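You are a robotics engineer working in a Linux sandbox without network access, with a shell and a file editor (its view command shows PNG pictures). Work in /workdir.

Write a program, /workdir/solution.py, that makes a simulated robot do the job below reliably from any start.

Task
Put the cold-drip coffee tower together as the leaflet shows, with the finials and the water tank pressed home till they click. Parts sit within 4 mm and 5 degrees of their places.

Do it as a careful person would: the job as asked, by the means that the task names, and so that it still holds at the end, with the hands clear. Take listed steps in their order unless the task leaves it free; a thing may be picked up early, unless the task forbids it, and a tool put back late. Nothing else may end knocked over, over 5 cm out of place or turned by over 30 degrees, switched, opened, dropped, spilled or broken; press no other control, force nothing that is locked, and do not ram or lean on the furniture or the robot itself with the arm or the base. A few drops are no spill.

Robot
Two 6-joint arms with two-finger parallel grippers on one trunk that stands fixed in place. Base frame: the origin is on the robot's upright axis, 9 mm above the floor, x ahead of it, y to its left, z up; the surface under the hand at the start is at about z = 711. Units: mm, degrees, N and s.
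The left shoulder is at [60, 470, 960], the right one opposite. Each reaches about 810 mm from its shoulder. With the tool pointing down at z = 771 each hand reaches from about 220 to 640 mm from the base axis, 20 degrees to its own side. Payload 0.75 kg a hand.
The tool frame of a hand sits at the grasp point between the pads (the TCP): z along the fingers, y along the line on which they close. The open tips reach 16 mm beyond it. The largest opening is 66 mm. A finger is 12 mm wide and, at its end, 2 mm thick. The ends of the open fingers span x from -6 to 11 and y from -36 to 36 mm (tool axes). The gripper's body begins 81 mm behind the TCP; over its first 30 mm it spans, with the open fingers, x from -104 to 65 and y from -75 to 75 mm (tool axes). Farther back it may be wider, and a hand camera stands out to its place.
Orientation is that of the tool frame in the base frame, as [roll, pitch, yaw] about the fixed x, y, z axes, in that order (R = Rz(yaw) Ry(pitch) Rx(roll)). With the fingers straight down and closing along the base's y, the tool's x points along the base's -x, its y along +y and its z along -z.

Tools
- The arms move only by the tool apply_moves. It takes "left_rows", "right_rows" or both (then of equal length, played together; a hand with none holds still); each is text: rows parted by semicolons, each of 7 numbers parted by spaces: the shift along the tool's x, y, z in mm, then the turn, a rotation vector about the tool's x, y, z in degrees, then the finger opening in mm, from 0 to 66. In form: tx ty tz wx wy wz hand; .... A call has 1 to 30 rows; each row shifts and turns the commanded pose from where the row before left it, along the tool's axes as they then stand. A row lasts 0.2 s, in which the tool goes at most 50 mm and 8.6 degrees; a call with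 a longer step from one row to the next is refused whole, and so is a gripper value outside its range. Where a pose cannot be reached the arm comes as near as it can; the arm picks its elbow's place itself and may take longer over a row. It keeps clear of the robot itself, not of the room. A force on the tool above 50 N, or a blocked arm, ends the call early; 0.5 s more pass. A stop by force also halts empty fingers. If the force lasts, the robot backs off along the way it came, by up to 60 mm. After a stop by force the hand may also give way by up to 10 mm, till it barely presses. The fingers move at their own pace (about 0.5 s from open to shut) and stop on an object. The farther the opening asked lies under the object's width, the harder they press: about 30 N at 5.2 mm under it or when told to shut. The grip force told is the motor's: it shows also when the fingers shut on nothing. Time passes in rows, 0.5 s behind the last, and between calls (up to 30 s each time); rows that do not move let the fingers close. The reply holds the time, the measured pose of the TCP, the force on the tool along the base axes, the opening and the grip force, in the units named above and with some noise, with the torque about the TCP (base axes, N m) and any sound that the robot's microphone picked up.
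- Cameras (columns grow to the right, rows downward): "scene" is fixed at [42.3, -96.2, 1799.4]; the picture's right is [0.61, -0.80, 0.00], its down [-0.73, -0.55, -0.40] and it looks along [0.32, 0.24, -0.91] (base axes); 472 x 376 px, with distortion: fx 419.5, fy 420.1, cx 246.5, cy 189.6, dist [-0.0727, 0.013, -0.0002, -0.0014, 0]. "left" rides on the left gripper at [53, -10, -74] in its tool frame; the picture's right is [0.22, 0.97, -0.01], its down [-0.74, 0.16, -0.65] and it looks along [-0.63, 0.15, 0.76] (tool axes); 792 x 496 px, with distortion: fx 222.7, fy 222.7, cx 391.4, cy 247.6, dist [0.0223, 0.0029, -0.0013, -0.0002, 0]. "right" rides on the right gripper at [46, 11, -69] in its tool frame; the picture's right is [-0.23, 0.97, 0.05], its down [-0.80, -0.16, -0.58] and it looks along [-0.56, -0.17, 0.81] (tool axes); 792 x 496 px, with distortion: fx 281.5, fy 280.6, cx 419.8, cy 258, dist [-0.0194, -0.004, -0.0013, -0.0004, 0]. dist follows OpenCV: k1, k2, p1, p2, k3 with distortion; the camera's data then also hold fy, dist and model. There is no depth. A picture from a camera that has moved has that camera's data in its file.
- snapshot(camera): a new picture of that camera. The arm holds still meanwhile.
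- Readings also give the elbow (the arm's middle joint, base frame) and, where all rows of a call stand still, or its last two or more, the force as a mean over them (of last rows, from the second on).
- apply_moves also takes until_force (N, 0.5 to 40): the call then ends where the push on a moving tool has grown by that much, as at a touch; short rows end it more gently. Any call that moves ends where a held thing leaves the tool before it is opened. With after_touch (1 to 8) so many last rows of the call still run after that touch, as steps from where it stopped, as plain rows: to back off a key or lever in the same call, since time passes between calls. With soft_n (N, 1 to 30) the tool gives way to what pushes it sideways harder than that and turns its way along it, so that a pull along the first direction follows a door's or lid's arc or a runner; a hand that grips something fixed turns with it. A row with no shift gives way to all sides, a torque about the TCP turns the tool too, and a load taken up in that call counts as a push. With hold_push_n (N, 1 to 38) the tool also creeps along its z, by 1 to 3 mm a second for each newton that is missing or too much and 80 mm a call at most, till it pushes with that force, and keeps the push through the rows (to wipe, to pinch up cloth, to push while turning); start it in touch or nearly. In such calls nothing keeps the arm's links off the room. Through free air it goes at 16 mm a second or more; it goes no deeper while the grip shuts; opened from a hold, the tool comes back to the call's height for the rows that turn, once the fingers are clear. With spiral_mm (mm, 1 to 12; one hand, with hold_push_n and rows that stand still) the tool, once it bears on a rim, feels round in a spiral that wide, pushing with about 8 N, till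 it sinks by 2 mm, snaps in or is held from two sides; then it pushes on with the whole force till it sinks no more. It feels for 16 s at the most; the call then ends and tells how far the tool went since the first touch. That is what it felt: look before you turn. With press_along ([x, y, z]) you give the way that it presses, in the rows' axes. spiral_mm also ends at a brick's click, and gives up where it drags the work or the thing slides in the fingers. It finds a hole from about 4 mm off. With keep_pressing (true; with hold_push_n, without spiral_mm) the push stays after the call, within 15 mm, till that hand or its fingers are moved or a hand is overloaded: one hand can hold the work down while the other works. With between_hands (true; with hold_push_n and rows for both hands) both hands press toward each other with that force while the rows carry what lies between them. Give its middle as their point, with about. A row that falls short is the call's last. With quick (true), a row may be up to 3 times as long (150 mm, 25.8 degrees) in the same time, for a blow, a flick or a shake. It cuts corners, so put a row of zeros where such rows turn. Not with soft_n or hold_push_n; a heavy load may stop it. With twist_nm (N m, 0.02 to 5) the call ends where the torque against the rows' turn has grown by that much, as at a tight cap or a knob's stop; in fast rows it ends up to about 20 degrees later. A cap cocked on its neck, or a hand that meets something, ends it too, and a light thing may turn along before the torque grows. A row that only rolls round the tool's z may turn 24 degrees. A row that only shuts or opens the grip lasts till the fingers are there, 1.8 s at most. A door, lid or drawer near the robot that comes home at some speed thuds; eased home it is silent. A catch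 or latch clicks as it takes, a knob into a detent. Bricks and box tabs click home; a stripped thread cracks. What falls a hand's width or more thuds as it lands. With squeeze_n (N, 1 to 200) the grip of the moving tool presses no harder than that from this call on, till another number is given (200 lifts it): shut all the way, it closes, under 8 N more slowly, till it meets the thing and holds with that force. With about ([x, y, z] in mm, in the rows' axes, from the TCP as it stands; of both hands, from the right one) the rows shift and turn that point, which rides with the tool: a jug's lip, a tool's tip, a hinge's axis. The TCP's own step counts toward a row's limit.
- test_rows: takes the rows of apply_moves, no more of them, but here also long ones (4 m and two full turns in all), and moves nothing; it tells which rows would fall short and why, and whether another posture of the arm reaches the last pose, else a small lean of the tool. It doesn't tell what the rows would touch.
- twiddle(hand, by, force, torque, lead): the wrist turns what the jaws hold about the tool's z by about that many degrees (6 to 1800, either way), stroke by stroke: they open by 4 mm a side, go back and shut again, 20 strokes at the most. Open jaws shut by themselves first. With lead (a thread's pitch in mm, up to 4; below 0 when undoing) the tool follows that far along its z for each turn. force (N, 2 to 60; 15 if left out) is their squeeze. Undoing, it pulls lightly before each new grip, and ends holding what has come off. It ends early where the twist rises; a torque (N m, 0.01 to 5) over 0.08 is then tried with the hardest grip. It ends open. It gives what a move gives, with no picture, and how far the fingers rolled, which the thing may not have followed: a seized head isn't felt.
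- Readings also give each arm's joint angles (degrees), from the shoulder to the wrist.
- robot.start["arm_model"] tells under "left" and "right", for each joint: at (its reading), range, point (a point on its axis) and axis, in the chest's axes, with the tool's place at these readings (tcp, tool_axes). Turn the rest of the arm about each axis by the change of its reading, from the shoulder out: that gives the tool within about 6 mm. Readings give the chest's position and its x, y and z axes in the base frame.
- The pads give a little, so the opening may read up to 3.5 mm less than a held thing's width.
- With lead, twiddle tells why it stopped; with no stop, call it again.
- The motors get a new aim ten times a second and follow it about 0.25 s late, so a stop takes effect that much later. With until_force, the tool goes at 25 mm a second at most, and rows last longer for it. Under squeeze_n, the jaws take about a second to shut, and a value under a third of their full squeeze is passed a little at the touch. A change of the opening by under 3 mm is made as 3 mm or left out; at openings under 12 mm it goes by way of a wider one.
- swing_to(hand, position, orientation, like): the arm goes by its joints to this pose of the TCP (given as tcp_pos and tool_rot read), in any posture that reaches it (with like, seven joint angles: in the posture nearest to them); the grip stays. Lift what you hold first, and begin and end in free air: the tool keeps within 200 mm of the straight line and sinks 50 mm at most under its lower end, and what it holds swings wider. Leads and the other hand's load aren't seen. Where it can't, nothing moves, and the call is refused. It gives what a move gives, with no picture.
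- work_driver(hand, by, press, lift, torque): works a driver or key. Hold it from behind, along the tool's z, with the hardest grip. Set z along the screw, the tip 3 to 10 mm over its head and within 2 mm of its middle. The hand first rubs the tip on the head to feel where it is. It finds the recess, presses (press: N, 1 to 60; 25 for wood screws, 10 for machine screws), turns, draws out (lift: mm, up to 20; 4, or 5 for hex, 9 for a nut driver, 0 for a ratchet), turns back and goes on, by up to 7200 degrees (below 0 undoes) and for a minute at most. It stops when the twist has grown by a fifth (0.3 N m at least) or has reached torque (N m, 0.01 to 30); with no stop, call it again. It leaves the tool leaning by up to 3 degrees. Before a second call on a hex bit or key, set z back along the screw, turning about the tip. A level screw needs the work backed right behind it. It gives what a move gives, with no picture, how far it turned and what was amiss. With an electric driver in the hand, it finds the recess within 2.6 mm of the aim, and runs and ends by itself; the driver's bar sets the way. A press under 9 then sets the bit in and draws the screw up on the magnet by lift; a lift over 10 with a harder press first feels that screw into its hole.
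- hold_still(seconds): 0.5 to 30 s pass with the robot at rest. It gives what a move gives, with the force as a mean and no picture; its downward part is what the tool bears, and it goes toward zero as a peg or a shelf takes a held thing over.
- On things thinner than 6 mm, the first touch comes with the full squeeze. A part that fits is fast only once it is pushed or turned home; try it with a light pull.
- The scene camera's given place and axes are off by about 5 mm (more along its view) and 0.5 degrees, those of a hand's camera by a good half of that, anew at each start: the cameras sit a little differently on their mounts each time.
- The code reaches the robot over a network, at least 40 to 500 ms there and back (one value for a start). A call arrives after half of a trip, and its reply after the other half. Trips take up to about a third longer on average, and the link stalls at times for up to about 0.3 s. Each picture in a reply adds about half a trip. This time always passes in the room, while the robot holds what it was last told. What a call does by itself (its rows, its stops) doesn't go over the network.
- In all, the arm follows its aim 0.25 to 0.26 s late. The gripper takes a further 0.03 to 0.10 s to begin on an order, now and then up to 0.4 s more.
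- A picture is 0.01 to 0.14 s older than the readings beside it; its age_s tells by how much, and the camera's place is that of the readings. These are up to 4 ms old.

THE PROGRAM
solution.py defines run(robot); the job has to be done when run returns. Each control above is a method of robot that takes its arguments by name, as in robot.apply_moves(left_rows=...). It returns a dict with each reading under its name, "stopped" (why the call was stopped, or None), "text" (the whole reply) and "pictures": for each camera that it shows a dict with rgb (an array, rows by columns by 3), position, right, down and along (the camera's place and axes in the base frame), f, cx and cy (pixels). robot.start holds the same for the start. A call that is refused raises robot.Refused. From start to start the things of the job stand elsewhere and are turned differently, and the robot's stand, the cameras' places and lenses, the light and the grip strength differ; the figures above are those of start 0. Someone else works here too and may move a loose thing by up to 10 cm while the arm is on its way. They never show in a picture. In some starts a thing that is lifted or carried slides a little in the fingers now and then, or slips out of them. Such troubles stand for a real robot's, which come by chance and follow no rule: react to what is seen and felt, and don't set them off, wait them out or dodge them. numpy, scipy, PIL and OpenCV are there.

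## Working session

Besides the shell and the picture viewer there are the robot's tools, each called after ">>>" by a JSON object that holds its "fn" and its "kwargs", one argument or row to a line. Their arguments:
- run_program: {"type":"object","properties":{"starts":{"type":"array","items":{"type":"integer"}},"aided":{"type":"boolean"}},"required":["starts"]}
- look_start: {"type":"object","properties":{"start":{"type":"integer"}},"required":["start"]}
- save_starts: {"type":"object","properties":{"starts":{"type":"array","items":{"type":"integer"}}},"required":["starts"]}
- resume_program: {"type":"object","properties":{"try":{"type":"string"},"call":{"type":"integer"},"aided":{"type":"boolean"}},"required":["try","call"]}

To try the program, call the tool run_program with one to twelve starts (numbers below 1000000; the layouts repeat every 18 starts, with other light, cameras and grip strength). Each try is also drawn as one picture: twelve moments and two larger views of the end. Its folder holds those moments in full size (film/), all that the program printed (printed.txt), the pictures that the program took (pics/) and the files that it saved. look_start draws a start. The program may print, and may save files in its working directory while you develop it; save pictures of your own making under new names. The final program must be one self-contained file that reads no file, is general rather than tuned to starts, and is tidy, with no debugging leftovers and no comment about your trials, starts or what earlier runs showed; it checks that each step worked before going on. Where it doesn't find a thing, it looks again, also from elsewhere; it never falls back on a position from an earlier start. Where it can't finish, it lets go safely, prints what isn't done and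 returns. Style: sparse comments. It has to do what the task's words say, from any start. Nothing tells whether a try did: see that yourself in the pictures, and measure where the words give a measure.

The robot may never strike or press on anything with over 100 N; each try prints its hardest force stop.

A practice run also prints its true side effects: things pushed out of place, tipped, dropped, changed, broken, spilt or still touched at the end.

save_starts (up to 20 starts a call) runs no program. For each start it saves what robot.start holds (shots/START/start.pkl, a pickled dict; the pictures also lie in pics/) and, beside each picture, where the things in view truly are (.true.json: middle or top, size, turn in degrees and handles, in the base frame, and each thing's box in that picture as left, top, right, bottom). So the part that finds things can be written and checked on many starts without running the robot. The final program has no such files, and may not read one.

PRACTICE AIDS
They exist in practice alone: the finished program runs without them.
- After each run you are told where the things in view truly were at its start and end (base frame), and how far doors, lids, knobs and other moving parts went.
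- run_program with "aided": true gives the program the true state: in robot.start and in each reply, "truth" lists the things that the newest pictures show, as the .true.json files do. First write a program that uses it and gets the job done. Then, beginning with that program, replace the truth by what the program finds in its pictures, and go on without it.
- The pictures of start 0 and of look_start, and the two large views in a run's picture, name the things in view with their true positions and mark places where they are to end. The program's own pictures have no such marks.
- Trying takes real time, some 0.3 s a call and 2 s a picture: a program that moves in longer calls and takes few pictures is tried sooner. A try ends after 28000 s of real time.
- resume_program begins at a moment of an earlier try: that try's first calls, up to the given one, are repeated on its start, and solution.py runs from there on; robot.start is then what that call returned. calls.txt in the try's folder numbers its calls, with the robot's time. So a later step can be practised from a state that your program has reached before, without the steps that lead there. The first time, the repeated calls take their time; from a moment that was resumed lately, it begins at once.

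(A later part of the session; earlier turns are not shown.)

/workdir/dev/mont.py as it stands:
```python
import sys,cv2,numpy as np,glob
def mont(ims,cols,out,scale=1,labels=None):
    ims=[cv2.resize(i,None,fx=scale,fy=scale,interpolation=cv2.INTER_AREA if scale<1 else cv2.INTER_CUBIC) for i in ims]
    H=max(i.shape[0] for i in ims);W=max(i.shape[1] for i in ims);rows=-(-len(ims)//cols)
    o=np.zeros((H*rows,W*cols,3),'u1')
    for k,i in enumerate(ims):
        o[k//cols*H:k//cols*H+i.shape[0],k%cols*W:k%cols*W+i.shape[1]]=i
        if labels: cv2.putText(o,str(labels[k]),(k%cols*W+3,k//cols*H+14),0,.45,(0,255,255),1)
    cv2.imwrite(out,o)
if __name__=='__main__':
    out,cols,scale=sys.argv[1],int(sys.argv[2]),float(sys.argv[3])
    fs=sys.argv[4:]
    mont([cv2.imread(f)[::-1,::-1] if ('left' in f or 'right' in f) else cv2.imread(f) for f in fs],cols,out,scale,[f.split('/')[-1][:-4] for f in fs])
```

```bash
cd /workdir && sed -n 380,740p src/h_job.py
```

```text
                return
        raise Lost(thing)

    def pick(self, thing, grasp, station):
        world, side, arm = self.world, grasp.side, self.arms[grasp.side]

        def tool():
            return facing(thing, world.pose(thing), station.pose @ inverse(station.grip)) @ station.grip

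        def wanted():
            return gap(world.tool(side), tool())[:3]

        self.hover(side, station)
        arm.rest()
        self.confirm(thing, side)
        arm.opening = station.opening
        back, lift = station.slide, gap(station.pose, station.above)[:3]
        clear = world.cloud(thing)[:, 2].max() + 22 - tool()[2, 3]
        self.glide(side, shifted(tool(), back + min(clear, lift[2]) * UP), 10)
        self.confirm(thing, side)
        if not back.any() and wanted()[2] < -25:
            self.glide(side, shifted(tool(), 10 * UP), 6)
        if not self.inch(side, lambda: wanted() + back, -UP, 6) and wanted()[2] < min(-3, grasp.pad - 11):
            thing.failed.append(grasp)
            self.glide(side, station.above, 9)
            return
        if back.any():
            self.inch(side, wanted, -unit(back), 6, firm=True)
        local = inverse(world.tool(side)) @ tool() @ inverse(grasp.pose)
        arm.grip(0)
        log("  grip %.1f of %.1f" % (arm.width, grasp.width), shown(local, inverse(grasp.pose)))
        self.feel(thing)
        local[1, 3] -= apply(local @ grasp.pose, 10 * UP)[1]
        world.put(thing, local, np.full(6, 1e-3), hand=side)
        world.jolt([thing], gap(inverse(grasp.pose), inverse(station.grip)) * [0, 0, 0, 0.5, 0.5, 0.5], grasp.pad * UP)
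        start = world.tool(side)
        if norm(back) > 20:
            self.glide(side, shifted(start, back + 6 * UP), 5)
        elif norm(lift[:2]) > 25:
            self.glide(side, shifted(start, 22 * UP), 6)
        self.glide(side, shifted(start, lift), 9)
        self.sight(thing, [side], 1.5)

    def unclicked(self):
        """How many clicks are still to be heard from the parts in the tower and in the hands."""
        due = sum(thing.kind in CLICKS for thing in self.world.things if thing.built or thing.hand)
        return max(0, due - sum(arm.clicks for arm in self.arms.values()))

    def press(self, side, farthest, sway=0.0):
        """Bears down harder and harder till it clicks, holding the tool's line or rocking about it."""
        arm, line = self.arms[side], self.world.tool(side)
        for step in range(18):
            off = gap(self.world.tool(side), line)
            if not self.unclicked() or arm.stopped or off[2] > farthest or (arm.force[2] > HARDEST_PUSH - 2 and not sway):
                break
            off[:3] += line[:3, 0] * sway * (-1) ** step * (step > 6)
            arm.bear_down(min(4.5, (HARDEST_PUSH - arm.force[2]) / 2), off * [0.7, 0.7, 0, 0.7, 0.7, 0.7])
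            log("      press", shown(self.world.tool(side), line), arm.force, arm.width, "" if self.unclicked() else "snap", arm.stopped or "")
        # An arm that lets up fully springs back and can pull the part out again.
        arm.relax(5)
        log("      eased", shown(self.world.tool(side), line), arm.force, self.unclicked())

    def tamp(self, thing):
        """Presses a finial home with both fingertips on its top, since it only clicks while it stands straight."""
        world, planner = self.world, Planner(self.world, thing, self.mat)
        upright = [option._replace(cost=20 * arccos(-option.grasp.pose[2, 2]) + 4 * self.rng.random()) for option in planner.bare]
        option = planner.best(upright, self.seat_pose(thing.seat))
        if not option:
            return
        side, station, tips = option.grasp.side, option.stations[0], 17 * UP
        top = apply(self.seat_pose(thing.seat), thing.shape.height * world.scale * UP)
        log("  TAMP", side, arccos(-station.pose[2, 2]) / DEG, station.pose[:3, 0])
        self.hover(side, station)
        self.arms[side].grip(0.85 * thing.shape.radius * world.scale)
        self.glide(side, shifted(station.pose, top + 10 * UP - apply(station.pose, tips)), 6)
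        self.inch(side, lambda: top - UP - apply(world.tool(side), tips), -UP, 3)
        self.press(side, 8, 2)
        self.arms[side].relax()
        self.glide(side, station.above, 9)
        self.arms[side].grip(WIDEST)

    def insert(self, thing, station, seat, eyes):
        """Lowers a held part into its seat, drawing back and looking afresh whenever it meets a rim."""
        world, side, arm = self.world, thing.hand, self.arms[thing.hand]
        tower = self.tower() if seat.host else []
        for peck in range(PECKS):
            goal = facing(thing, self.seat_pose(seat), station.pose @ world.local(thing))
            height = np.clip(self.offset(thing, seat)[2], 0, seat.depth) + 8
            self.glide(side, shifted(goal, height * UP) @ inverse(world.local(thing)), 8)
            self.sight(thing, eyes, 0.6 if peck else 0.3, tower)
            if norm(self.offset(thing, seat)[3:]) > 1.2 * DEG:
                self.glide(side, shifted(goal, (height - 1) * UP) @ inverse(world.local(thing)), 4)
            probe = self.rng.normal(size=3) * [1, 1, 0] * min(0.25 * peck, 0.9) * bool(seat.depth)
            entered = self.inch(side, lambda: probe + max(seat.depth - 4, 0) * UP - self.offset(thing, seat)[:3], -UP, 2.5)
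            if not (entered and self.inch(side, lambda: -self.offset(thing, seat)[:3], -UP, 6, firm=True)):
                arm.relax()
            world.jolt(self.tower(), doubt(0.5, 0.05, 0.02, 0.3))
            self.feel(thing)
            log("  at", peck, shown(world.pose(thing), goal))
            if self.offset(thing, seat)[2] < max(3 + 0.3 * peck, seat.depth / 2):
                if not seat.host:
                    return True
                if thing.kind in CLICKS:
                    self.press(side, self.offset(thing, seat)[2] + 6)
                    return True
                if seat.host.kind in CLICKS and self.unclicked():
                    self.press(side, 15)
                    world.jolt([seat.host], doubt(0.2, 3, 0.2, 0.2))
                    return True
                self.sight(thing, eyes, 0.3, tower)
                log("  seen at", self.offset(thing, seat) / [1, 1, 1, DEG, DEG, DEG])
                if self.sits(thing, seat, 1.8 + 0.25 * peck) or (seat.depth > 9 and self.offset(thing, seat)[2] < 3 + 2 * peck):
                    return True
        return False

    def place(self, thing, station, seat):
        world, grasp, side, arm = self.world, thing.grasp, thing.hand, self.arms[thing.hand]
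        self.hover(side, station)
        mouth = self.seat_pose(seat)[:3, 3] + seat.depth * UP
        eyes = HANDS if seat.host and self.watch(other(side), mouth, [station.q]) else [side]
        arm.rest()
        for part in self.tower():
            world.loosen(part.index, doubt(0.3, 0.1, 0.15, 0.1))
        self.sight(thing, eyes, 1.5, self.tower() if seat.host else [])
        if not self.insert(thing, station, seat, eyes):
            thing.failed.append(grasp)
            self.glide(side, station.above, 9)
            return
        pose, lift = world.pose(thing), gap(station.pose, station.above)[:3]
        clicked = thing.kind in CLICKS and not self.unclicked()
        arm.grip(station.opening)
        if thing.kind in CLICKS:
            arm.relax()
            log("      let go", shown(world.pose(thing), pose), arm.force)
        if seat.host:
            world.put(thing, pose, doubt(1.5, 2, 1.5, 1), on=seat.host)
        else:
            settle(world, thing, landing(world, thing, seat.offset))
        away = shifted(world.tool(side), station.slide)
        if station.slide.any():
            self.glide(side, shifted(away, 2 * UP), 5)
        self.glide(side, shifted(away, lift), 9)
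        arm.grip(WIDEST)
        if seat.host:
            seen = self.observe([self.look(eye) for eye in eyes], thing, self.tower())
            log("  end", self.offset(thing, seat) / [1, 1, 1, DEG, DEG, DEG])
            thing.seat = seat
            thing.built = clicked or (seen and self.sits(thing, seat, TOLERANCES.get(thing.kind, 3)))
        for part in [thing] * 3 + world.all(thing.kind):
            if part.kind == "finial" and part.built and self.unclicked():
                self.tamp(part)

    def move(self, thing, seat):
        """Takes a part to its seat or to a spot from which it can get there; with no seat, out of the way."""
        def plan():
            planner = Planner(self.world, thing, self.mat)
            return planner.plan(self.seat_pose(seat), seat.depth, self.rng) if seat else planner.park()

        if not thing.hand:
            option, _ = plan()
            log(thing.kind.upper(), option.grasp.side, "lean %d" % round(arccos(-option.grasp.pose[2, 2]) / DEG), "up" * int(option.grasp.pose[2, 0] > 0.01), "cost %.1f" % option.cost, "skew %d" % (norm(gap(option.grasp.pose, option.stations[0].grip)[3:]) / DEG))
            thing.grasp = option.grasp
            self.pick(thing, option.grasp, option.stations[0])
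        if thing.hand:
            option, spot = plan()
            log("  to", "seat" if spot is None else ("RELAY", spot[:3, 3], spot[2, 2]))
            self.place(thing, option.stations[-1], seat if spot is None else Seat(None, spot, 0))

    def push(self, thing):
        """Slides a part out of a tight spot with shut fingers."""
        world, stroke = self.world, Planner(self.world, thing, self.mat).stroke()
        if not stroke:
            return
        side, start, way = stroke.side, stroke.start, unit(stroke.shift)
        log("  PUSH", side, stroke.shift)
        self.travel(side, HOME)
        self.arms[side].grip(0)
        self.hover(side, stroke)
        self.glide(side, shifted(start, 25 * UP), 9)
        end = stroke.end
        if not self.inch(side, lambda: gap(world.tool(side), start)[:3], -UP, 6):
            self.glide(side, shifted(world.tool(side), 2 * UP), 4)
            end = end + gap(start, world.tool(side))[2] * UP
        if end[2] < stroke.end[2] + 7:
            for _ in range(3):
                self.inch(side, lambda: end - apply(world.tool(side), 16 * UP), way, 5, firm=True)
            world.carry([thing], frame(None, gap(start, world.tool(side))[:3] * [1, 1, 0]))
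        self.glide(side, shifted(start, 20 * UP), 6)
        self.glide(side, stroke.above, 9)

    def in_the_way(self, thing):
        """The loose neighbour that keeps the hands off a part, if there is one."""
        world, blocker = self.world, None
        bound = 0 if thing.hand else Planner(world, thing, self.mat).effort() - 2 * DETOUR
        for near in world.things if bound > 0 else []:
            if near.kind in SHAPES and not near.built and 0 < norm(gap(world.pose(near), world.pose(thing))[:2]) < 200:
                effort = Planner(world, thing, self.mat, near).effort()
                if effort < bound and Planner(world, near, self.mat).effort() < WORST:
                    blocker, bound = near, effort
        return blocker

    def hemmed_in(self):
        """Builds the tower in thought, and returns a part that it would put out of easy reach, if there is one."""
        trial = copy.deepcopy(self, {id(self.robot): None})
        for kind in itertools.takewhile(lambda kind: kind not in self.missing(), self.loose()):
            thing, seat = trial.choose(kind)
            real = self.world.things[trial.world.things.index(thing)]
            now, later = (Planner(world, part, self.mat).effort() for world, part in ((self.world, real), (trial.world, thing)))
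            if later > now + 2 * DETOUR:
                return real
            trial.world.put(thing, trial.seat_pose(seat), doubt(1, 1, 1, 1))
            thing.built = True
        return None

    def withdraw(self, side):
        """Raises a hand till it is free."""
        arm, world = self.arms[side], self.world
        room, tool = Room(world, side), world.tool(side)
        for rise in range(0, 200, 20):
            if room.clearance(world.joints(side, shifted(tool, rise * UP), arm.q), arm.width, self.load(side)) > 22:
                break
        if rise:
            self.glide(side, shifted(tool, rise * UP), 9)

    def seek_in_hand(self, thing):
        """Finds how a part sits that has slid or turned far between the fingers."""
        world, side, tips = self.world, thing.hand, frame(None, 10 * UP)
        eyes = HANDS if self.watch(other(side), world.middle(thing), steep=20) else [side]
        self.arms[side].rest()
        views, tool, best = [self.look(eye) for eye in eyes], world.tool(side), [world.local(thing)]
        for blur, shift, tilt in ((5, 14, 0.3), (3, 4, 0.08), (1.5, 1.2, 0.025)):
            poses = np.array([tool @ tips @ frame(rot_y(tilt * t), [shift * x, 0, shift * z]) @ inverse(tips) @ local
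                              for local, (x, z, t) in zip(itertools.cycle(best), self.rng.normal(size=(4000, 3)))])
            best = inverse(tool) @ poses[np.argsort(-rate(world, thing.shape, poses[:, :3, :3], poses[:, :3, 3], views, blur))[:30]]
        world.put(thing, best[0], doubt(1.5, 1.5, 2, 2), hand=side)
        thing.grasp = thing.grasp._replace(width=self.arms[side].width + 0.5)
        log("  refound", shown(world.local(thing), inverse(thing.grasp.pose)))
        self.observe(views, thing)

    def recover(self, thing):
        """Finds a thing again that was moved or has slipped, keeping high over all the places where it may be."""
        world = self.world
        middle, height = world.middle(thing), np.ptp(world.cloud(thing)[:, 2])
        track = np.linspace(middle, thing.felt_at if thing.hand else middle, 12)
        log("  LOST", thing.kind, middle, thing.hand)
        if thing.hand and self.arms[thing.hand].width > SHUT:
            self.seek_in_hand(thing)
            self.withdraw(thing.hand)
            return
        if thing.built:
            height = max(world.cloud(part)[:, 2].max() for part in self.tower()) - world.table
        else:
            world.things.remove(thing)
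        area = grid((-200, 201), (-200, 201), 20).reshape(-1, 3)
        world.shunned = [area[norm(area) < 90 + thing.shape.radius] + np.r_[middle[:2], world.table + height]]
        try:
            for side, arm in self.arms.items():
                if not arm.opening and not self.held(side):
                    arm.grip(arm.width + 12)
                self.withdraw(side)
                if 0 < arm.opening < WIDEST:
                    arm.grip(WIDEST)
            if thing.built:
                self.seek_tower()
            elif not self.seek(thing.kind, track) and thing.kind in FIXTURES:
                thing.vouched = True
                world.things.append(thing)
        except Lost as lost:
            self.recover(*lost.args)
        finally:
            world.shunned = []

    def inspect(self, thing):
        """Makes sure that a part that stands freely in the tower hasn't been knocked out of its place."""
        views = self.looks_at(self.world.middle(thing), 40)
        self.world.loosen(thing.index, doubt(3, 0.2, 0.3, 1))
        seen = not views or self.observe(views, thing, self.tower())
        log("  inspected", self.offset(thing, thing.seat)[:3])
        thing.built = seen and self.sits(thing, thing.seat, TOLERANCES[thing.kind] + 0.5)
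        if not seen:
            raise Lost(thing)

    def advance(self, kind):
        """Makes the next move toward getting a part of this kind into the tower."""
        if all(thing.built for thing in self.world.all(kind)) and not self.seek(kind, self.world.pose(self.base)[:3, 3]):
            raise Trouble("the %s is nowhere in sight" % kind)
        thing, seat = self.choose(kind)
        mover = self.held("left") or self.held("right") or self.in_the_way(thing) or thing
        regrasp = mover.hand and any(grasp is mover.grasp for grasp in mover.failed)
        try:
            self.move(mover, seat if mover is thing and not regrasp else None)
        except Trouble as trouble:
            log("  TROUBLE", trouble)
            if mover.vouched and not mover.hand:
                self.world.doubted.append((mover.kind, self.world.middle(mover)))
                with contextlib.suppress(Trouble):
                    self.push(mover)
            raise Lost(mover) from trouble

    def loose(self):
        return list((Counter(ORDER) - Counter(thing.kind for thing in self.tower())).elements())

    def build(self):
        attempts, clearings, shaken = Counter(), ATTEMPTS, True
        for loose in iter(self.loose, []):
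            try:
                idle = not any(map(self.held, HANDS))
                hemmed = shaken and idle and clearings and self.hemmed_in()
                if hemmed:
                    clearings -= 1
                    with contextlib.suppress(Trouble):
                        self.move(hemmed, None)
                        continue
                attempts[len(loose)] += 1
                if attempts[len(loose)] > ATTEMPTS:
                    raise Trouble("the %s does not go into its place" % loose[0])
                # Till the filter shelf is on, whatever falls can hit the beaker.
                if idle and "filter shelf" in loose[:4 if shaken else 1] and "beaker" not in loose:
                    self.inspect(*self.world.all("beaker"))
                shaken = False
                self.advance(self.loose()[0])
            except Lost as lost:
                shaken = True
                self.recover(*lost.args)

    def finish(self):
        """Sets down whatever is still held, and takes the hands clear."""
        for side, arm in self.arms.items():
            with contextlib.suppress(Trouble, Lost, self.robot.Refused):
                if self.held(side):
                    self.withdraw(side)
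                    self.move(self.held(side), None)
            with contextlib.suppress(Trouble, Lost, self.robot.Refused):
                thing = self.held(side)
                if thing:
                    self.inch(side, lambda: (self.world.table - self.world.cloud(thing)[:, 2].min()) * UP, -UP, 8)
                    self.world.things.remove(thing)
                if arm.opening < WIDEST:
                    arm.grip(span(arm.width))
                self.withdraw(side)
                self.travel(side, HOME)

    def undone(self):
        return (["a %s is not in place" % kind for kind in self.loose()]
                + ["a finial or the tank has not clicked home"] * bool(self.unclicked()))


def run(robot):
    builder = Builder(robot)
    try:
        builder.survey()
        builder.build()
    except Exception as trouble:
        print("Giving up:", repr(trouble))
    if builder.base:
        builder.finish()
    undone = builder.undone()
    print("Not done: " + "; ".join(undone) if undone else "The tower is complete.")
```

```bash
cd /workdir && ls runs/033_start91/pics | grep png | sort -n | sed -n 26,48p | tr '\n' ' '; cd runs/033_start91/pics; python3 /workdir/dev/mont.py /workdir/v/m.png 3 0.65 $(ls | grep png | sort -n | sed -n 30,41p)
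```

```text
089_right.png 092_right.png 098_right.png 100_right.png 113_right.png 119_left.png 120_right.png 122_left.png 123_right.png 130_left.png 131_right.png 136_left.png 137_right.png 143_left.png 146_right.png 152_left.png 154_left.png 166_left.png 171_left.png 172_right.png 174_left.png 175_right.png 182_left.png 
```

View /workdir/v/m.png

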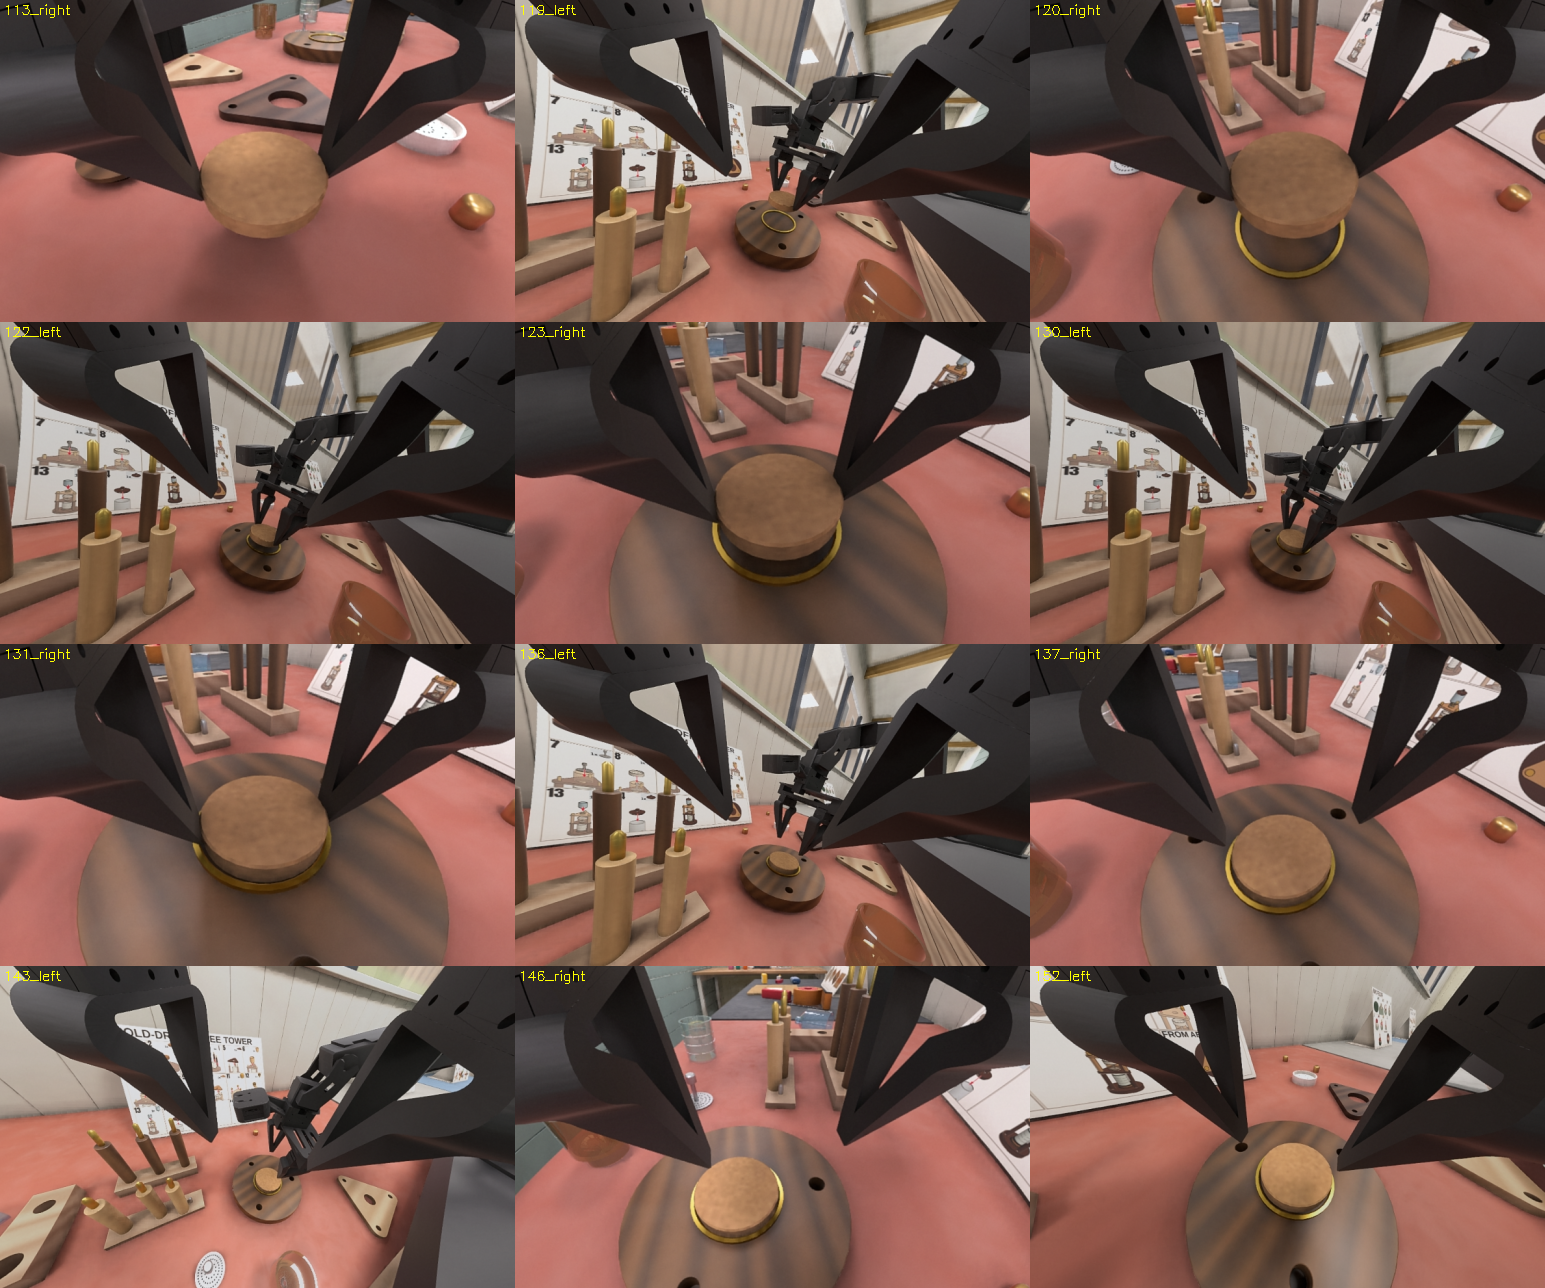

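```bash
cd /workdir && sed -n 420,935p solution.py
```

```text
    flat = uv.reshape(-1, 2).astype(np.float32)
    flat = np.vstack([flat, np.zeros((-len(flat) % 1024 or 1024, 2), np.float32)]).reshape(-1, 1024, 2)
    out = cv2.remap(image, flat, None, method, borderMode=cv2.BORDER_REPLICATE).reshape(-1, *image.shape[2:])
    return out[:uv.size // 2].reshape(uv.shape[:-1] + image.shape[2:])


class View:
    """One picture from a hand camera, its lens and its edges."""

    def __init__(self, side, picture, postures):
        self.side, self.postures = side, postures
        self.pose = camera_pose(picture)
        self.slack = np.zeros(6)
        self.rgb = np.ascontiguousarray(picture["rgb"], np.uint8)
        self.size = np.array(self.rgb.shape[1::-1])
        self.focal = np.array([picture["f"], picture.get("fy", picture["f"])])
        self.centre = np.array([picture["cx"], picture["cy"]])
        self.dist = np.array(picture.get("dist", np.zeros(5)), float)
        self.lens = np.r_[self.focal, self.centre, self.dist, 1.3 * norm(self.size / 2 / self.focal) ** 2].tolist()
        self.robot_depth = None
        self.claimed = np.zeros(self.rgb.shape[:2], np.uint8)
        self.noise, thin = self.thin_edges()
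        self.fields = {0: thin}

    @property
    def eye(self):
        return self.pose[:3, 3]

    def project(self, points):
        back = inverse(self.pose).astype(points.dtype)
        x, y, z = back[:3, :3] @ points.reshape(-1, 3).T + back[:3, 3:]
        z = np.maximum(z, 1e-3)
        x, y = (x / z).clip(-2.6, 2.6), (y / z).clip(-1.8, 1.8)
        fx, fy, cx, cy, k1, k2, p1, p2, k3, rim = self.lens
        r2 = x * x + y * y
        limited = np.minimum(r2, rim)
        k = 1 + limited * (k1 + limited * (k2 + limited * k3)) + 2 * (p1 * y + p2 * x)
        return np.stack([(x * k + p2 * r2) * fx + cx, (y * k + p1 * r2) * fy + cy], -1).reshape(*points.shape[:-1], 2)

    def rays(self, step):
        grid = np.dstack(np.meshgrid(*(np.arange(0.0, n + step, step) for n in self.size)))
        flat = cv2.undistortPoints(((grid - self.centre) / self.focal).reshape(-1, 1, 2), np.eye(3), self.dist)
        return unit(np.dstack([flat.reshape(grid.shape), np.ones(grid.shape[:2])])) @ self.pose[:3, :3].T

    def shows(self, points, uv):
        return norm(points - self.eye.astype(points.dtype)) < sample(self.robot_depth, uv / 4, cv2.INTER_NEAREST)

    def unclaimed(self, uv):
        return sample(self.claimed, uv, cv2.INTER_NEAREST) == 0

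    def busy(self):
        """At a quarter of the picture's size, where there are clear edges that nothing has claimed."""
        strong = cv2.inRange(self.fields[0], (78, 78), (178, 178)) == self.claimed
        return cv2.dilate(strong.astype(np.uint8), np.ones((5, 5), np.uint8))[::4, ::4].astype(np.float32)

    def normals(self, points, tangents, uv):
        along = unit(self.project(points + 0.2 * tangents) - uv)
        return np.stack([along[..., 1], -along[..., 0]], -1)

    def thin_edges(self):
        """The picture's grain, and its edges as (cos, sin) of twice their normal's angle."""
        image = cv2.GaussianBlur(cv2.transform(16 * np.sqrt(self.rgb + np.float32(12)), TONES), (0, 0), 0.7)
        gx, gy = (cv2.Scharr(image, -1, *d, scale=1 / 32) for d in ((1, 0), (0, 1)))
        xx, yy, xy = (cv2.transform(a * b, np.ones((1, 3))) for a, b in ((gx, gx), (gy, gy), (gx, gy)))
        lit = image[..., 0] >= np.median(image[::4, ::4, 0])
        noise = max(0.6, np.sqrt(np.percentile((xx + yy)[lit][::7], 35)))
        field = cv2.GaussianBlur(np.dstack([xx - yy, 2 * xy]), (0, 0), 0.6) / np.float32(noise ** 2)
        power, angle = cv2.cartToPolar(field[..., 0], field[..., 1])
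        grid = np.dstack(np.meshgrid(*(np.arange(n, dtype=np.float32) for n in self.size)))
        step = np.dstack([np.cos(angle / 2), np.sin(angle / 2)])
        ridge = (power >= sample(power, grid + step)) & (power >= sample(power, grid - step))
        return noise, (128.5 + 127 * field * (ridge / (power + 12))[..., None]).astype(np.uint8)

    def support(self, uv, normals, blur):
        """From -1 to 1: how well edges within about blur pixels agree with these normals."""
        if blur not in self.fields:
            field = cv2.GaussianBlur(self.fields[0] - np.float32(128), (0, 0), blur) * (2.5 * blur)
            size = cv2.magnitude(field[..., 0], field[..., 1]) / 127
            self.fields[blur] = (128.5 + field / np.maximum(1, size)[..., None]).astype(np.uint8)
        field = (sample(self.fields[blur], uv) - np.float32(128)) / 127
        nx, ny = normals[..., 0], normals[..., 1]
        return field[..., 0] * (nx * nx - ny * ny) + field[..., 1] * 2 * nx * ny

    def crossings(self, uv, normals, reach, keep=4):
        """Offsets and strengths of the edges that cross each normal."""
        offsets = np.arange(-reach - 1.25, reach + 1.3, 0.5)
        tangents = normals[:, ::-1] * [1, -1]
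        at = (uv[:, None, None] + offsets[:, None, None] * normals[:, None, None]
              + np.array([-1.8, -0.6, 0.6, 1.8])[:, None] * tangents[:, None, None])
        strip = sample(cv2.GaussianBlur(self.rgb.astype(np.float32), (0, 0), 0.6), at) @ TONES.T
        profile = strip.mean(2)
        across = norm(profile[:, 3:] - profile[:, :-3]) / 1.5
        along = norm(strip[:, 2:-3, 3] - strip[:, 2:-3, 0]) / 3.6
        gain = 8 / np.sqrt(profile[:, 2:-3, 0] / 1.74 + 12) / self.noise
        a, b, c = across[:, :-2], across[:, 1:-1], across[:, 2:]
        strength = b * gain
        strength *= (b > a) & (b >= c) & (strength > 1.6) & (along * gain < 0.35 * strength + 0.7)
        place = offsets[2:-3] + 0.25 + 0.25 * (a - c) / np.minimum(a - 2 * b + c, -1e-6) * (strength > 0)
        best = np.argsort(-np.minimum(strength, 6) / (2 + np.abs(place)), axis=1)[:, :keep]
        return np.take_along_axis(place, best, 1), np.take_along_axis(strength, best, 1)


# ---------------------------------------------------------------- arms

class Arm:
    """Drives one soft arm in joint angles, leading each joint by the lag that its friction causes."""

    def __init__(self, robot, side):
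        self.robot, self.side = robot, side
        self.signs = np.array([-1, 1, 1, -1, 1, -1]) if side == "left" else np.ones(6)
        self.clicks = 0
        self.read(robot.start)
        self.aim = self.q.copy()
        self.opening = min(self.width, WIDEST)
        self.mount = inverse(self.pose) @ camera_pose(robot.start["pictures"][side])
        self.way = np.zeros(6)

    def read(self, reply):
        side = self.side
        self.pose = frame(Rotation.from_euler("xyz", reply[side + "_tool_rot"], degrees=True).as_matrix(),
                          reply[side + "_tcp_pos"])
        self.q = np.delete(reply[side + "_joint angles"], 2) * self.signs * DEG
        self.q = self.joints_at(self.pose)
        self.width = reply[side + "_grip_width"]
        self.force = np.array(reply.get(side + "_mean force", reply[side + "_force"]))
        self.stopped = reply.get("stopped") or side + " hand out of reach" in reply.get("text", "")
        self.listen(reply)

    def listen(self, reply):
        heard = "".join(line for line in reply.get("text", "").splitlines() if line.startswith("heard"))
        self.clicks += heard.count("snap") - heard.count("pop")

    def joints_at(self, pose):
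        """The joint readings are coarse; the pose refines them."""
        weight = np.array([1, 1, 1, 60, 60, 60])
        j = jacobian(self.side, self.q) * weight[:, None]
        miss = gap(chain(self.side, self.q)[0], pose) * weight
        return self.q + np.linalg.solve(j.T @ j + 100 * np.eye(6), j.T @ miss)

    def stretch(self, q):
        """How far out the elbow, the wrist and the tool stand."""
        pose, points, _ = chain(self.side, q)
        return (np.array([points[2], points[3], pose[:3, 3]]) - points[0]) @ rot_z(q[0])[:, 0]

    def lag(self, q, way):
        """How far each joint rests from its aim after turning down (way -1) or up (way 1)."""
        out = self.stretch(q)
        load = out @ LINK_WEIGHTS
        sag = np.array([0, 0.16 + 0.185 * load, 0.36, 0, 0.02 + (out[2] - out[1]) / 900, 0])
        return (sag - way * np.array([0.09, 0.55 + 0.085 * load, 0.36, 0.07, 0.14, 0.07])) * DEG

    def line_to(self, q):
        return list(np.linspace(self.q, q, int(np.abs(q - self.q) @ [25, 25, 16, 9, 9, 8]) + 3)[1:])

    def swing(self, q):
        """Goes to a posture straight through joint space. Rows lift a stretched arm, which falls behind in a swing."""
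        stretched = list(itertools.takewhile(lambda at: self.stretch(at) @ LINK_WEIGHTS > 7, self.line_to(q)))
        if stretched and q[1] < self.q[1] - 2 * DEG:
            self.follow(stretched, keep=0.7)
            if self.stopped or np.allclose(stretched[-1], q):
                return
        way = np.where(np.abs(q - self.q) > 0.3 * DEG, np.sign(q - self.q), 0)
        aim = q - self.lag(q, way)
        pose = chain(self.side, aim)[0]
        try:
            self.read(self.robot.swing_to(
                hand=self.side, position=pose[:3, 3].tolist(),
                orientation=Rotation.from_matrix(pose[:3, :3]).as_euler("xyz", degrees=True).tolist(),
                like=np.insert(aim * self.signs / DEG, 2, 0).tolist()))
            self.way, self.aim = way, self.q - self.lag(self.q, 0) if self.stopped else aim
        except self.robot.Refused:
            self.follow(self.line_to(q), keep=0.7)

    def play(self, aims):
        aims = [q for a, b in zip([self.aim] + aims, aims)
                for q in np.linspace(a, b, int(norm(jacobian(self.side, a) @ (b - a) / LONGEST_ROW)) + 2)[1:]]
        for first in range(0, len(aims), 30):
            rows = []
            for aim in aims[first:first + 30]:
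                step = inverse(chain(self.side, self.aim)[0]) @ chain(self.side, aim)[0]
                rows.append(" ".join("%.4f" % v for v in (*step[:3, 3], *turn_of(step[:3, :3]) / DEG, self.opening)))
                self.aim = aim
            self.read(self.robot.apply_moves(**{self.side + "_rows": ";".join(rows)}))
            if self.stopped:
                self.aim = self.q - self.lag(self.q, 0)
                return

    def follow(self, path, keep=0.0):
        """Goes through joint angles, one row each. Each row keeps a share of the lag that the model doesn't explain."""
        here, aims = self.q, []
        unexplained = self.q - self.aim - self.lag(self.q, self.way)
        for q, ahead in zip(path, path[1:] + path[-1:]):
            self.way = np.where(np.abs(ahead - here) > STILL, np.sign(ahead - here), self.way)
            here = np.where(np.abs(q - here) > STILL, q, here)
            unexplained = unexplained * keep
            aims.append(here - self.lag(here, self.way) - unexplained)
        self.play(aims + aims[-1:])

    def step_for(self, move):
        return joints(self.side, nudged(self.pose, move), self.q) - joints(self.side, self.pose, self.q)

    def shift(self, by):
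        self.follow([self.q + self.step_for(np.r_[by, 0, 0, 0])], keep=1)

    def load_for(self, newtons):
        return -newtons * jacobian(self.side, self.q)[2] / 1000 / STIFFNESS

    def bear_down(self, newtons, move):
        """Presses straight down that much harder, and corrects the pose by a small move."""
        self.play(list(np.linspace(self.aim, self.aim + self.load_for(newtons) + self.step_for(move), 3)[[1, 2, 2]]))

    def relax(self, newtons=0.0):
        """Takes off all pressure, but for that much downward."""
        self.way = np.zeros(6)
        self.play(list(np.linspace(self.aim, self.q - self.lag(self.q, 0) + self.load_for(newtons), 3 + int(newtons))[1:]))

    def grip(self, opening):
        self.opening = float(np.clip(opening, 0, WIDEST))
        self.play([self.aim] * 2)

    def rest(self, seconds=0.5):
        self.read(self.robot.hold_still(seconds=seconds))


# ---------------------------------------------------------------- what is where

SCALE, TABLE = 0, 1
ARM_STATES = {"left": np.arange(2, 19), "right": np.arange(19, 36)}
# Joint offsets, shift and tilt of the arm's foot, shift and turn of its camera.
ARM_DOUBT = np.r_[np.radians([0.8, 0.5, 0.5, 2.5, 1.3, 2.7]), 4, 3, 1.5, [0.3 * DEG] * 2, 3, 3, 3, [0.2 * DEG] * 3]
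VIEW_DOUBT = np.r_[[0.2] * 3, [0.07 * DEG] * 3]


def doubt(shift, rise, tilt, spin):
    return np.array([shift, shift, rise, tilt * DEG, tilt * DEG, spin * DEG])


class Thing:
    """A part or fixture. Its states are small motions from its anchor, which rides with the hand that holds it."""

    def __init__(self, kind, shape, index):
        self.kind, self.shape, self.index = kind, shape, index
        self.anchor, self.lean, self.failed = np.eye(4), 0.0, []
        self.hand = self.grasp = self.seat = self.felt_at = None
        self.built = self.vouched = False


class Outline:
    """The edge points that a view should show, and how they move with the world's states."""

    def __init__(self, world, view, things, spacing=4):
        world.aim(view)
        self.view = view
        poses = {thing: world.pose(thing, view.postures) for thing in world.things}
        parts = [self.trace(thing, poses[thing], world.scale, spacing) for thing in things]
        points, tangents, curve = (np.concatenate(column) for column in zip(*parts))
        owner = np.repeat(np.arange(len(things)), [len(part[0]) for part in parts])
        uv = view.project(points)
        normals = view.normals(points, tangents, uv)
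        seen = np.flatnonzero(~world.hidden(points, view.eye, poses))
        # Where the edges of two things run together, neither can claim what the picture shows.
        pairs = seen[cKDTree(np.c_[uv, 8 * normals * normals[:, :1]][seen]).query_pairs(2.8, output_type="ndarray")]
        seen = np.setdiff1d(seen, pairs[owner[pairs[:, 0]] != owner[pairs[:, 1]]])
        points, self.uv, self.normals, self.owner = points[seen], uv[seen], normals[seen], owner[seen]
        slope = (view.project(points[:, None] + 0.05 * np.eye(3)) - self.uv[:, None]).transpose(0, 2, 1) / 0.05
        wrench = np.dstack([slope, np.cross(points[:, None], slope)])
        camera = world.camera_motion(view)
        self.motion = np.zeros((len(points), 2, len(world.x) + 6))
        for i in np.unique(self.owner):
            rows, thing = self.owner == i, things[i]
            self.motion[rows, :, :-6] = wrench[rows] @ (world.thing_motion(thing, view.postures) - camera)
            self.motion[rows, :, SCALE] = (slope[rows] * (points[rows] - poses[thing][:3, 3])[:, None]).sum(2) / world.scale
            if thing.hand != view.side:
                self.motion[rows, :, -6:] = -wrench[rows] @ lever(-view.eye)
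        _, group, count = np.unique(self.owner * 100 + curve[seen], return_inverse=True, return_counts=True)
        self.pixels = norm((slope * self.normals[..., None]).sum(1))
        rough = np.array([thing.shape.rough for thing in things])[self.owner]
        self.weight = 1 / ((0.4 ** 2 + (rough * self.pixels) ** 2) * (1 + count[group] / 12))

    def trace(self, thing, pose, scale, spacing):
        points, tangents, curve = thing.shape.edges(unapply(pose, self.view.eye) / scale)
        points = apply(pose, points * scale)
        uv = self.view.project(points)
        length = np.cumsum(np.r_[0, spacing, np.minimum(norm(np.diff(uv, axis=0)), spacing)])
        keep = (np.diff(length // spacing) > 0) & self.view.shows(points, uv)
        return points[keep], tangents[keep] @ pose[:3, :3].T, curve[keep]

    def measure(self, reach):
        self.offsets, self.strengths = self.view.crossings(self.uv, self.normals, reach)
        rows = (self.motion * self.normals[..., None]).sum(1)
        self.columns = np.flatnonzero(rows[:, :-6].any(0))
        self.rows, self.motion = np.c_[rows[:, self.columns], rows[:, -6:]], None

    def match(self, step, gate):
        """Each point's distance to its likeliest edge, and how much to trust it."""
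        miss = self.offsets - (self.rows @ step)[:, None]
        best = (np.minimum(self.strengths, 10) ** 0.7 * np.exp(-0.5 * (miss / gate) ** 2)).argmax(1)[:, None]
        miss, strength = (np.take_along_axis(a, best, 1)[:, 0] for a in (miss, self.strengths))
        return miss, strength ** 2 / (strength ** 2 + 9) / (1 + (1.3 * miss / gate) ** 2) ** 2


class World:
    """One Gaussian belief over the kit's scale, the table, the arms' errors and every thing's pose."""

    def __init__(self, arms):
        self.arms, self.things, self.shunned, self.doubted = arms, [], [], []
        self.casts = {side: np.zeros(3) for side in arms}
        self.mean = np.r_[1.01, 719, np.zeros(34)]
        self.cov = np.diag(np.r_[0.05, 8, ARM_DOUBT, ARM_DOUBT] ** 2)
        self.x, self.posterior = self.mean.copy(), self.cov

    @property
    def scale(self):
        return self.x[SCALE]

    @property
    def table(self):
        return self.x[TABLE]

    def all(self, kind):
        return [thing for thing in self.things if thing.kind == kind]

    def postures(self):
        return {side: arm.q for side, arm in self.arms.items()}

    def shape(self, kind):
        return SHAPES.get(kind) or board(*np.divide(FIXTURES[kind], self.scale if kind == "leaflet" else 1))

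    def add(self, kind):
        self.things.append(Thing(kind, self.shape(kind), len(self.x) + np.arange(6)))
        self.mean, self.x, self.cov = (np.pad(a, (0, 6)) for a in (self.mean, self.x, self.cov))
        return self.things[-1]

    def put(self, thing, pose, sigmas, hand=None, on=None):
        """Forgets where a thing was. It now is about at pose: in a hand, on another thing or on the table."""
        thing.anchor, thing.hand = pose, hand
        tie = np.zeros((6, len(self.x)))
        if on:
            arm = pose[:3, 3] - self.pose(on)[:3, 3]
            tie[:, on.index], tie[:3, SCALE] = lever(arm), arm / self.scale
        elif not hand:
            tie[2, [SCALE, TABLE]] = (pose[2, 3] - self.table) / self.scale, 1
        i, shared = thing.index, tie @ self.cov
        self.x[i], self.mean[i] = 0, tie @ (self.mean - self.x)
        self.cov[i], self.cov[:, i] = shared, shared.T
        self.cov[np.ix_(i, i)] = shared @ tie.T + np.diag(sigmas ** 2)

    def carry(self, things, motion):
        for thing in things:
            thing.anchor = motion @ self.local(thing)
            self.x[thing.index] = self.mean[thing.index] = 0

    def loosen(self, index, sigmas):
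        self.cov[index, index] += np.square(sigmas)

    def jolt(self, things, sigmas, about=None):
        """Allows for things having moved as one, turning about a point or else the first one's foot."""
        about = self.local(things[0])[:3, 3] if about is None else about
        motion = np.zeros((len(self.x), 6))
        for thing in things:
            motion[thing.index] = lever(self.local(thing)[:3, 3] - about) * sigmas
        self.cov = self.cov + motion @ motion.T

    def commit(self):
        self.mean, self.cov = self.x.copy(), self.posterior

    def revert(self):
        self.x = self.mean.copy()

    def footing(self, side):
        errors = self.x[ARM_STATES[side]]
        return frame(turn([*errors[9:11], 0]), SHOULDER[side] + errors[6:9]) @ frame(None, -SHOULDER[side])

    def tool(self, side, q=None):
        q = self.arms[side].q if q is None else q
        return self.footing(side) @ chain(side, q + self.x[ARM_STATES[side][:6]])[0]

    def joints(self, side, pose, near=np.zeros(6)):
        return joints(side, inverse(self.footing(side)) @ pose, near) - self.x[ARM_STATES[side][:6]]

    def mount(self, side):
        return nudged(self.arms[side].mount, self.x[ARM_STATES[side][11:]])

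    def local(self, thing):
        return nudged(thing.anchor, self.x[thing.index])

    def pose(self, thing, postures=None):
        if thing.hand:
            return self.tool(thing.hand, (postures or self.postures())[thing.hand]) @ self.local(thing)
        return self.local(thing)

    def cloud(self, thing):
        return apply(self.pose(thing), thing.shape.cloud * self.scale)

    def middle(self, thing):
        return apply(self.pose(thing), thing.shape.middle * self.scale)

    def aim(self, view):
        view.pose = nudged(self.tool(view.side, view.postures[view.side]) @ self.mount(view.side), view.slack)

    def tool_motion(self, side, q):
        """The tool's twist about the base origin for a unit change of each state."""
        out, i = np.zeros((6, len(self.x))), ARM_STATES[side]
        _, points, axes = chain(side, q + self.x[i[:6]])
        out[:, i[:6]] = np.vstack([np.cross(points, axes).T, axes.T])
        out[:, i[6:11]] = lever(-SHOULDER[side])[:, :5]
        return out

    def rider_motion(self, side, q, local, index):
        tool, out = self.tool(side, q), self.tool_motion(side, q)
        out[:, index] = lever(-apply(tool, local[:3, 3])) @ np.kron(np.eye(2), tool[:3, :3])
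        return out

    def camera_motion(self, view):
        side = view.side
        return self.rider_motion(side, view.postures[side], self.mount(side), ARM_STATES[side][11:])

    def thing_motion(self, thing, postures):
        if thing.hand:
            return self.rider_motion(thing.hand, postures[thing.hand], self.local(thing), thing.index)
        out = np.zeros((6, len(self.x)))
        out[:, thing.index] = lever(-self.local(thing)[:3, 3])
        return out

    def hidden(self, points, eye, poses):
        out, rays = np.zeros(len(points), bool), unit(points - eye)
        for thing, pose in poses.items():
            shape = thing.shape
            middle = apply(pose, shape.middle * self.scale) - eye
            near = ~out & ((rays @ middle).clip(0) ** 2 >= middle @ middle - (shape.extent * self.scale) ** 2)
            if near.any() and not shape.clear:
                out[near] = shape.hides(unapply(pose, points[near]) / self.scale, unapply(pose, eye) / self.scale)
        return out

    def view(self, side, picture):
        arm, postures = self.arms[side], self.postures()
        postures[side] = arm.joints_at(camera_pose(picture) @ inverse(arm.mount))
        view = View(side, picture, postures)
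        self.aim(view)
        rays = view.rays(4)
        margin = 2 + np.sqrt(np.diag(self.cov)[ARM_STATES[side][11:14]].mean())
        depth = PLATE.depth(view.eye, rays, 4)
        for hand, q in postures.items():
            solids = hand_solids(self.tool(hand, q), self.arms[hand].width)
            for solid, pose in solids[:2 * len(FINGER)] if hand == side else solids + link_solids(hand, q):
                depth = np.minimum(depth, solid.depth(unapply(pose, view.eye), rays @ pose[:3, :3], margin))
        view.robot_depth = np.pad(depth[2:-2, 2:-2], 2).astype(np.float32)
        return view

    def support(self, views, things, blur):
        """For each thing, the sum of edge support along its outline, and how many points of that are seen from near."""
        total = np.zeros((2, len(things)))
        for view in views:
            outline = Outline(self, view, things)
            near = outline.pixels > 0.6
            for row, values in zip(total, (view.support(outline.uv, outline.normals, blur) * near, near)):
                row += np.bincount(outline.owner, values, len(things))
        return total

    def search(self, views, things, cov, rng):
        """Moves the states, within their doubt, to where the things' outlines lie on edges."""
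        outlines = [o for o in (Outline(self, view, things, 6) for view in views) if len(o.uv)]
        if not outlines:
            return
        root = np.linalg.cholesky(cov)
        spread = [o.motion[..., :-6] @ root for o in outlines]
        count = sum(len(s) for s in spread)
        _, size, ways = np.linalg.svd(np.vstack(spread).reshape(2 * count, -1), full_matrices=False)
        size, ways = size[:7] / np.sqrt(count) + 1e-6, ways[:7]
        best = np.zeros((1, len(ways)))
        for blur, scatter, tries in ((5, np.inf, 3000), (3, 4, 1000), (3, 2, 600), (1.5, 1.2, 600), (1.5, 0.6, 300)):
            if blur > max(1.5, size[0]):
                continue
            step = 1.3 if len(best) == 1 else np.minimum(0.8, scatter / size)
            guesses = np.vstack([best, np.resize(best, (tries, len(ways))) + rng.normal(size=(tries, len(ways))) * step])
            score = sum(o.view.support(o.uv + np.tensordot(guesses, s @ ways.T, (1, 2)), o.normals, blur).sum(1)
                        for o, s in zip(outlines, spread)) / count - 0.003 * (guesses ** 2).sum(1)
            best = guesses[np.argsort(-score)[:20]]
        self.x = self.x + root @ (best[0] @ ways)

    def fit(self, views, things, gates=(2.5, 1.5, 1.0)):
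        """Fits all states to the edges. Tells for each thing how much of its outline matched, of how many points."""
        n = len(self.x)
        prior = block_diag(np.linalg.inv(self.cov), *[np.diag(VIEW_DOUBT ** -2)] * len(views))
        for gate in gates:
            outlines = []
            for k, view in enumerate(views):
                outline = Outline(self, view, things)
                if len(outline.uv):
                    outline.measure(2 * gate + 1)
                    outlines.append((outline, np.r_[outline.columns, n + 6 * k + np.arange(6)]))
            so_far = np.concatenate([self.x - self.mean] + [view.slack for view in views])
            step = np.zeros(len(so_far))
            for _ in range(5):
                info, pull = prior.copy(), -prior @ (so_far + step)
                matched, count = np.zeros((2, len(things)))
                for outline, i in outlines:
                    miss, trust = outline.match(step[i], gate)
                    weighted = outline.rows.T * trust * outline.weight
                    info[np.ix_(i, i)] += weighted @ outline.rows
                    pull[i] += weighted @ miss
                    matched += np.bincount(outline.owner, trust, len(things))
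                    count += np.bincount(outline.owner, None, len(things))
                step += np.linalg.solve(info, pull)
            self.x = self.x + step[:n]
            for view, change in zip(views, step[n:].reshape(-1, 6)):
                view.slack = view.slack + change
                self.aim(view)
        cov = np.linalg.inv(info)[:n, :n]
        self.posterior = (cov + cov.T) / 2
        return {thing: (m / max(c, 1), c) for thing, m, c in zip(things, matched, count)}


# ---------------------------------------------------------------- finding things

COLOURS = {"coaster": (4.99, 0.29, 0.67), "beaker": (4.92, 0.16, 0.23), "long post": (4.15, 0.4, 0.61),
```

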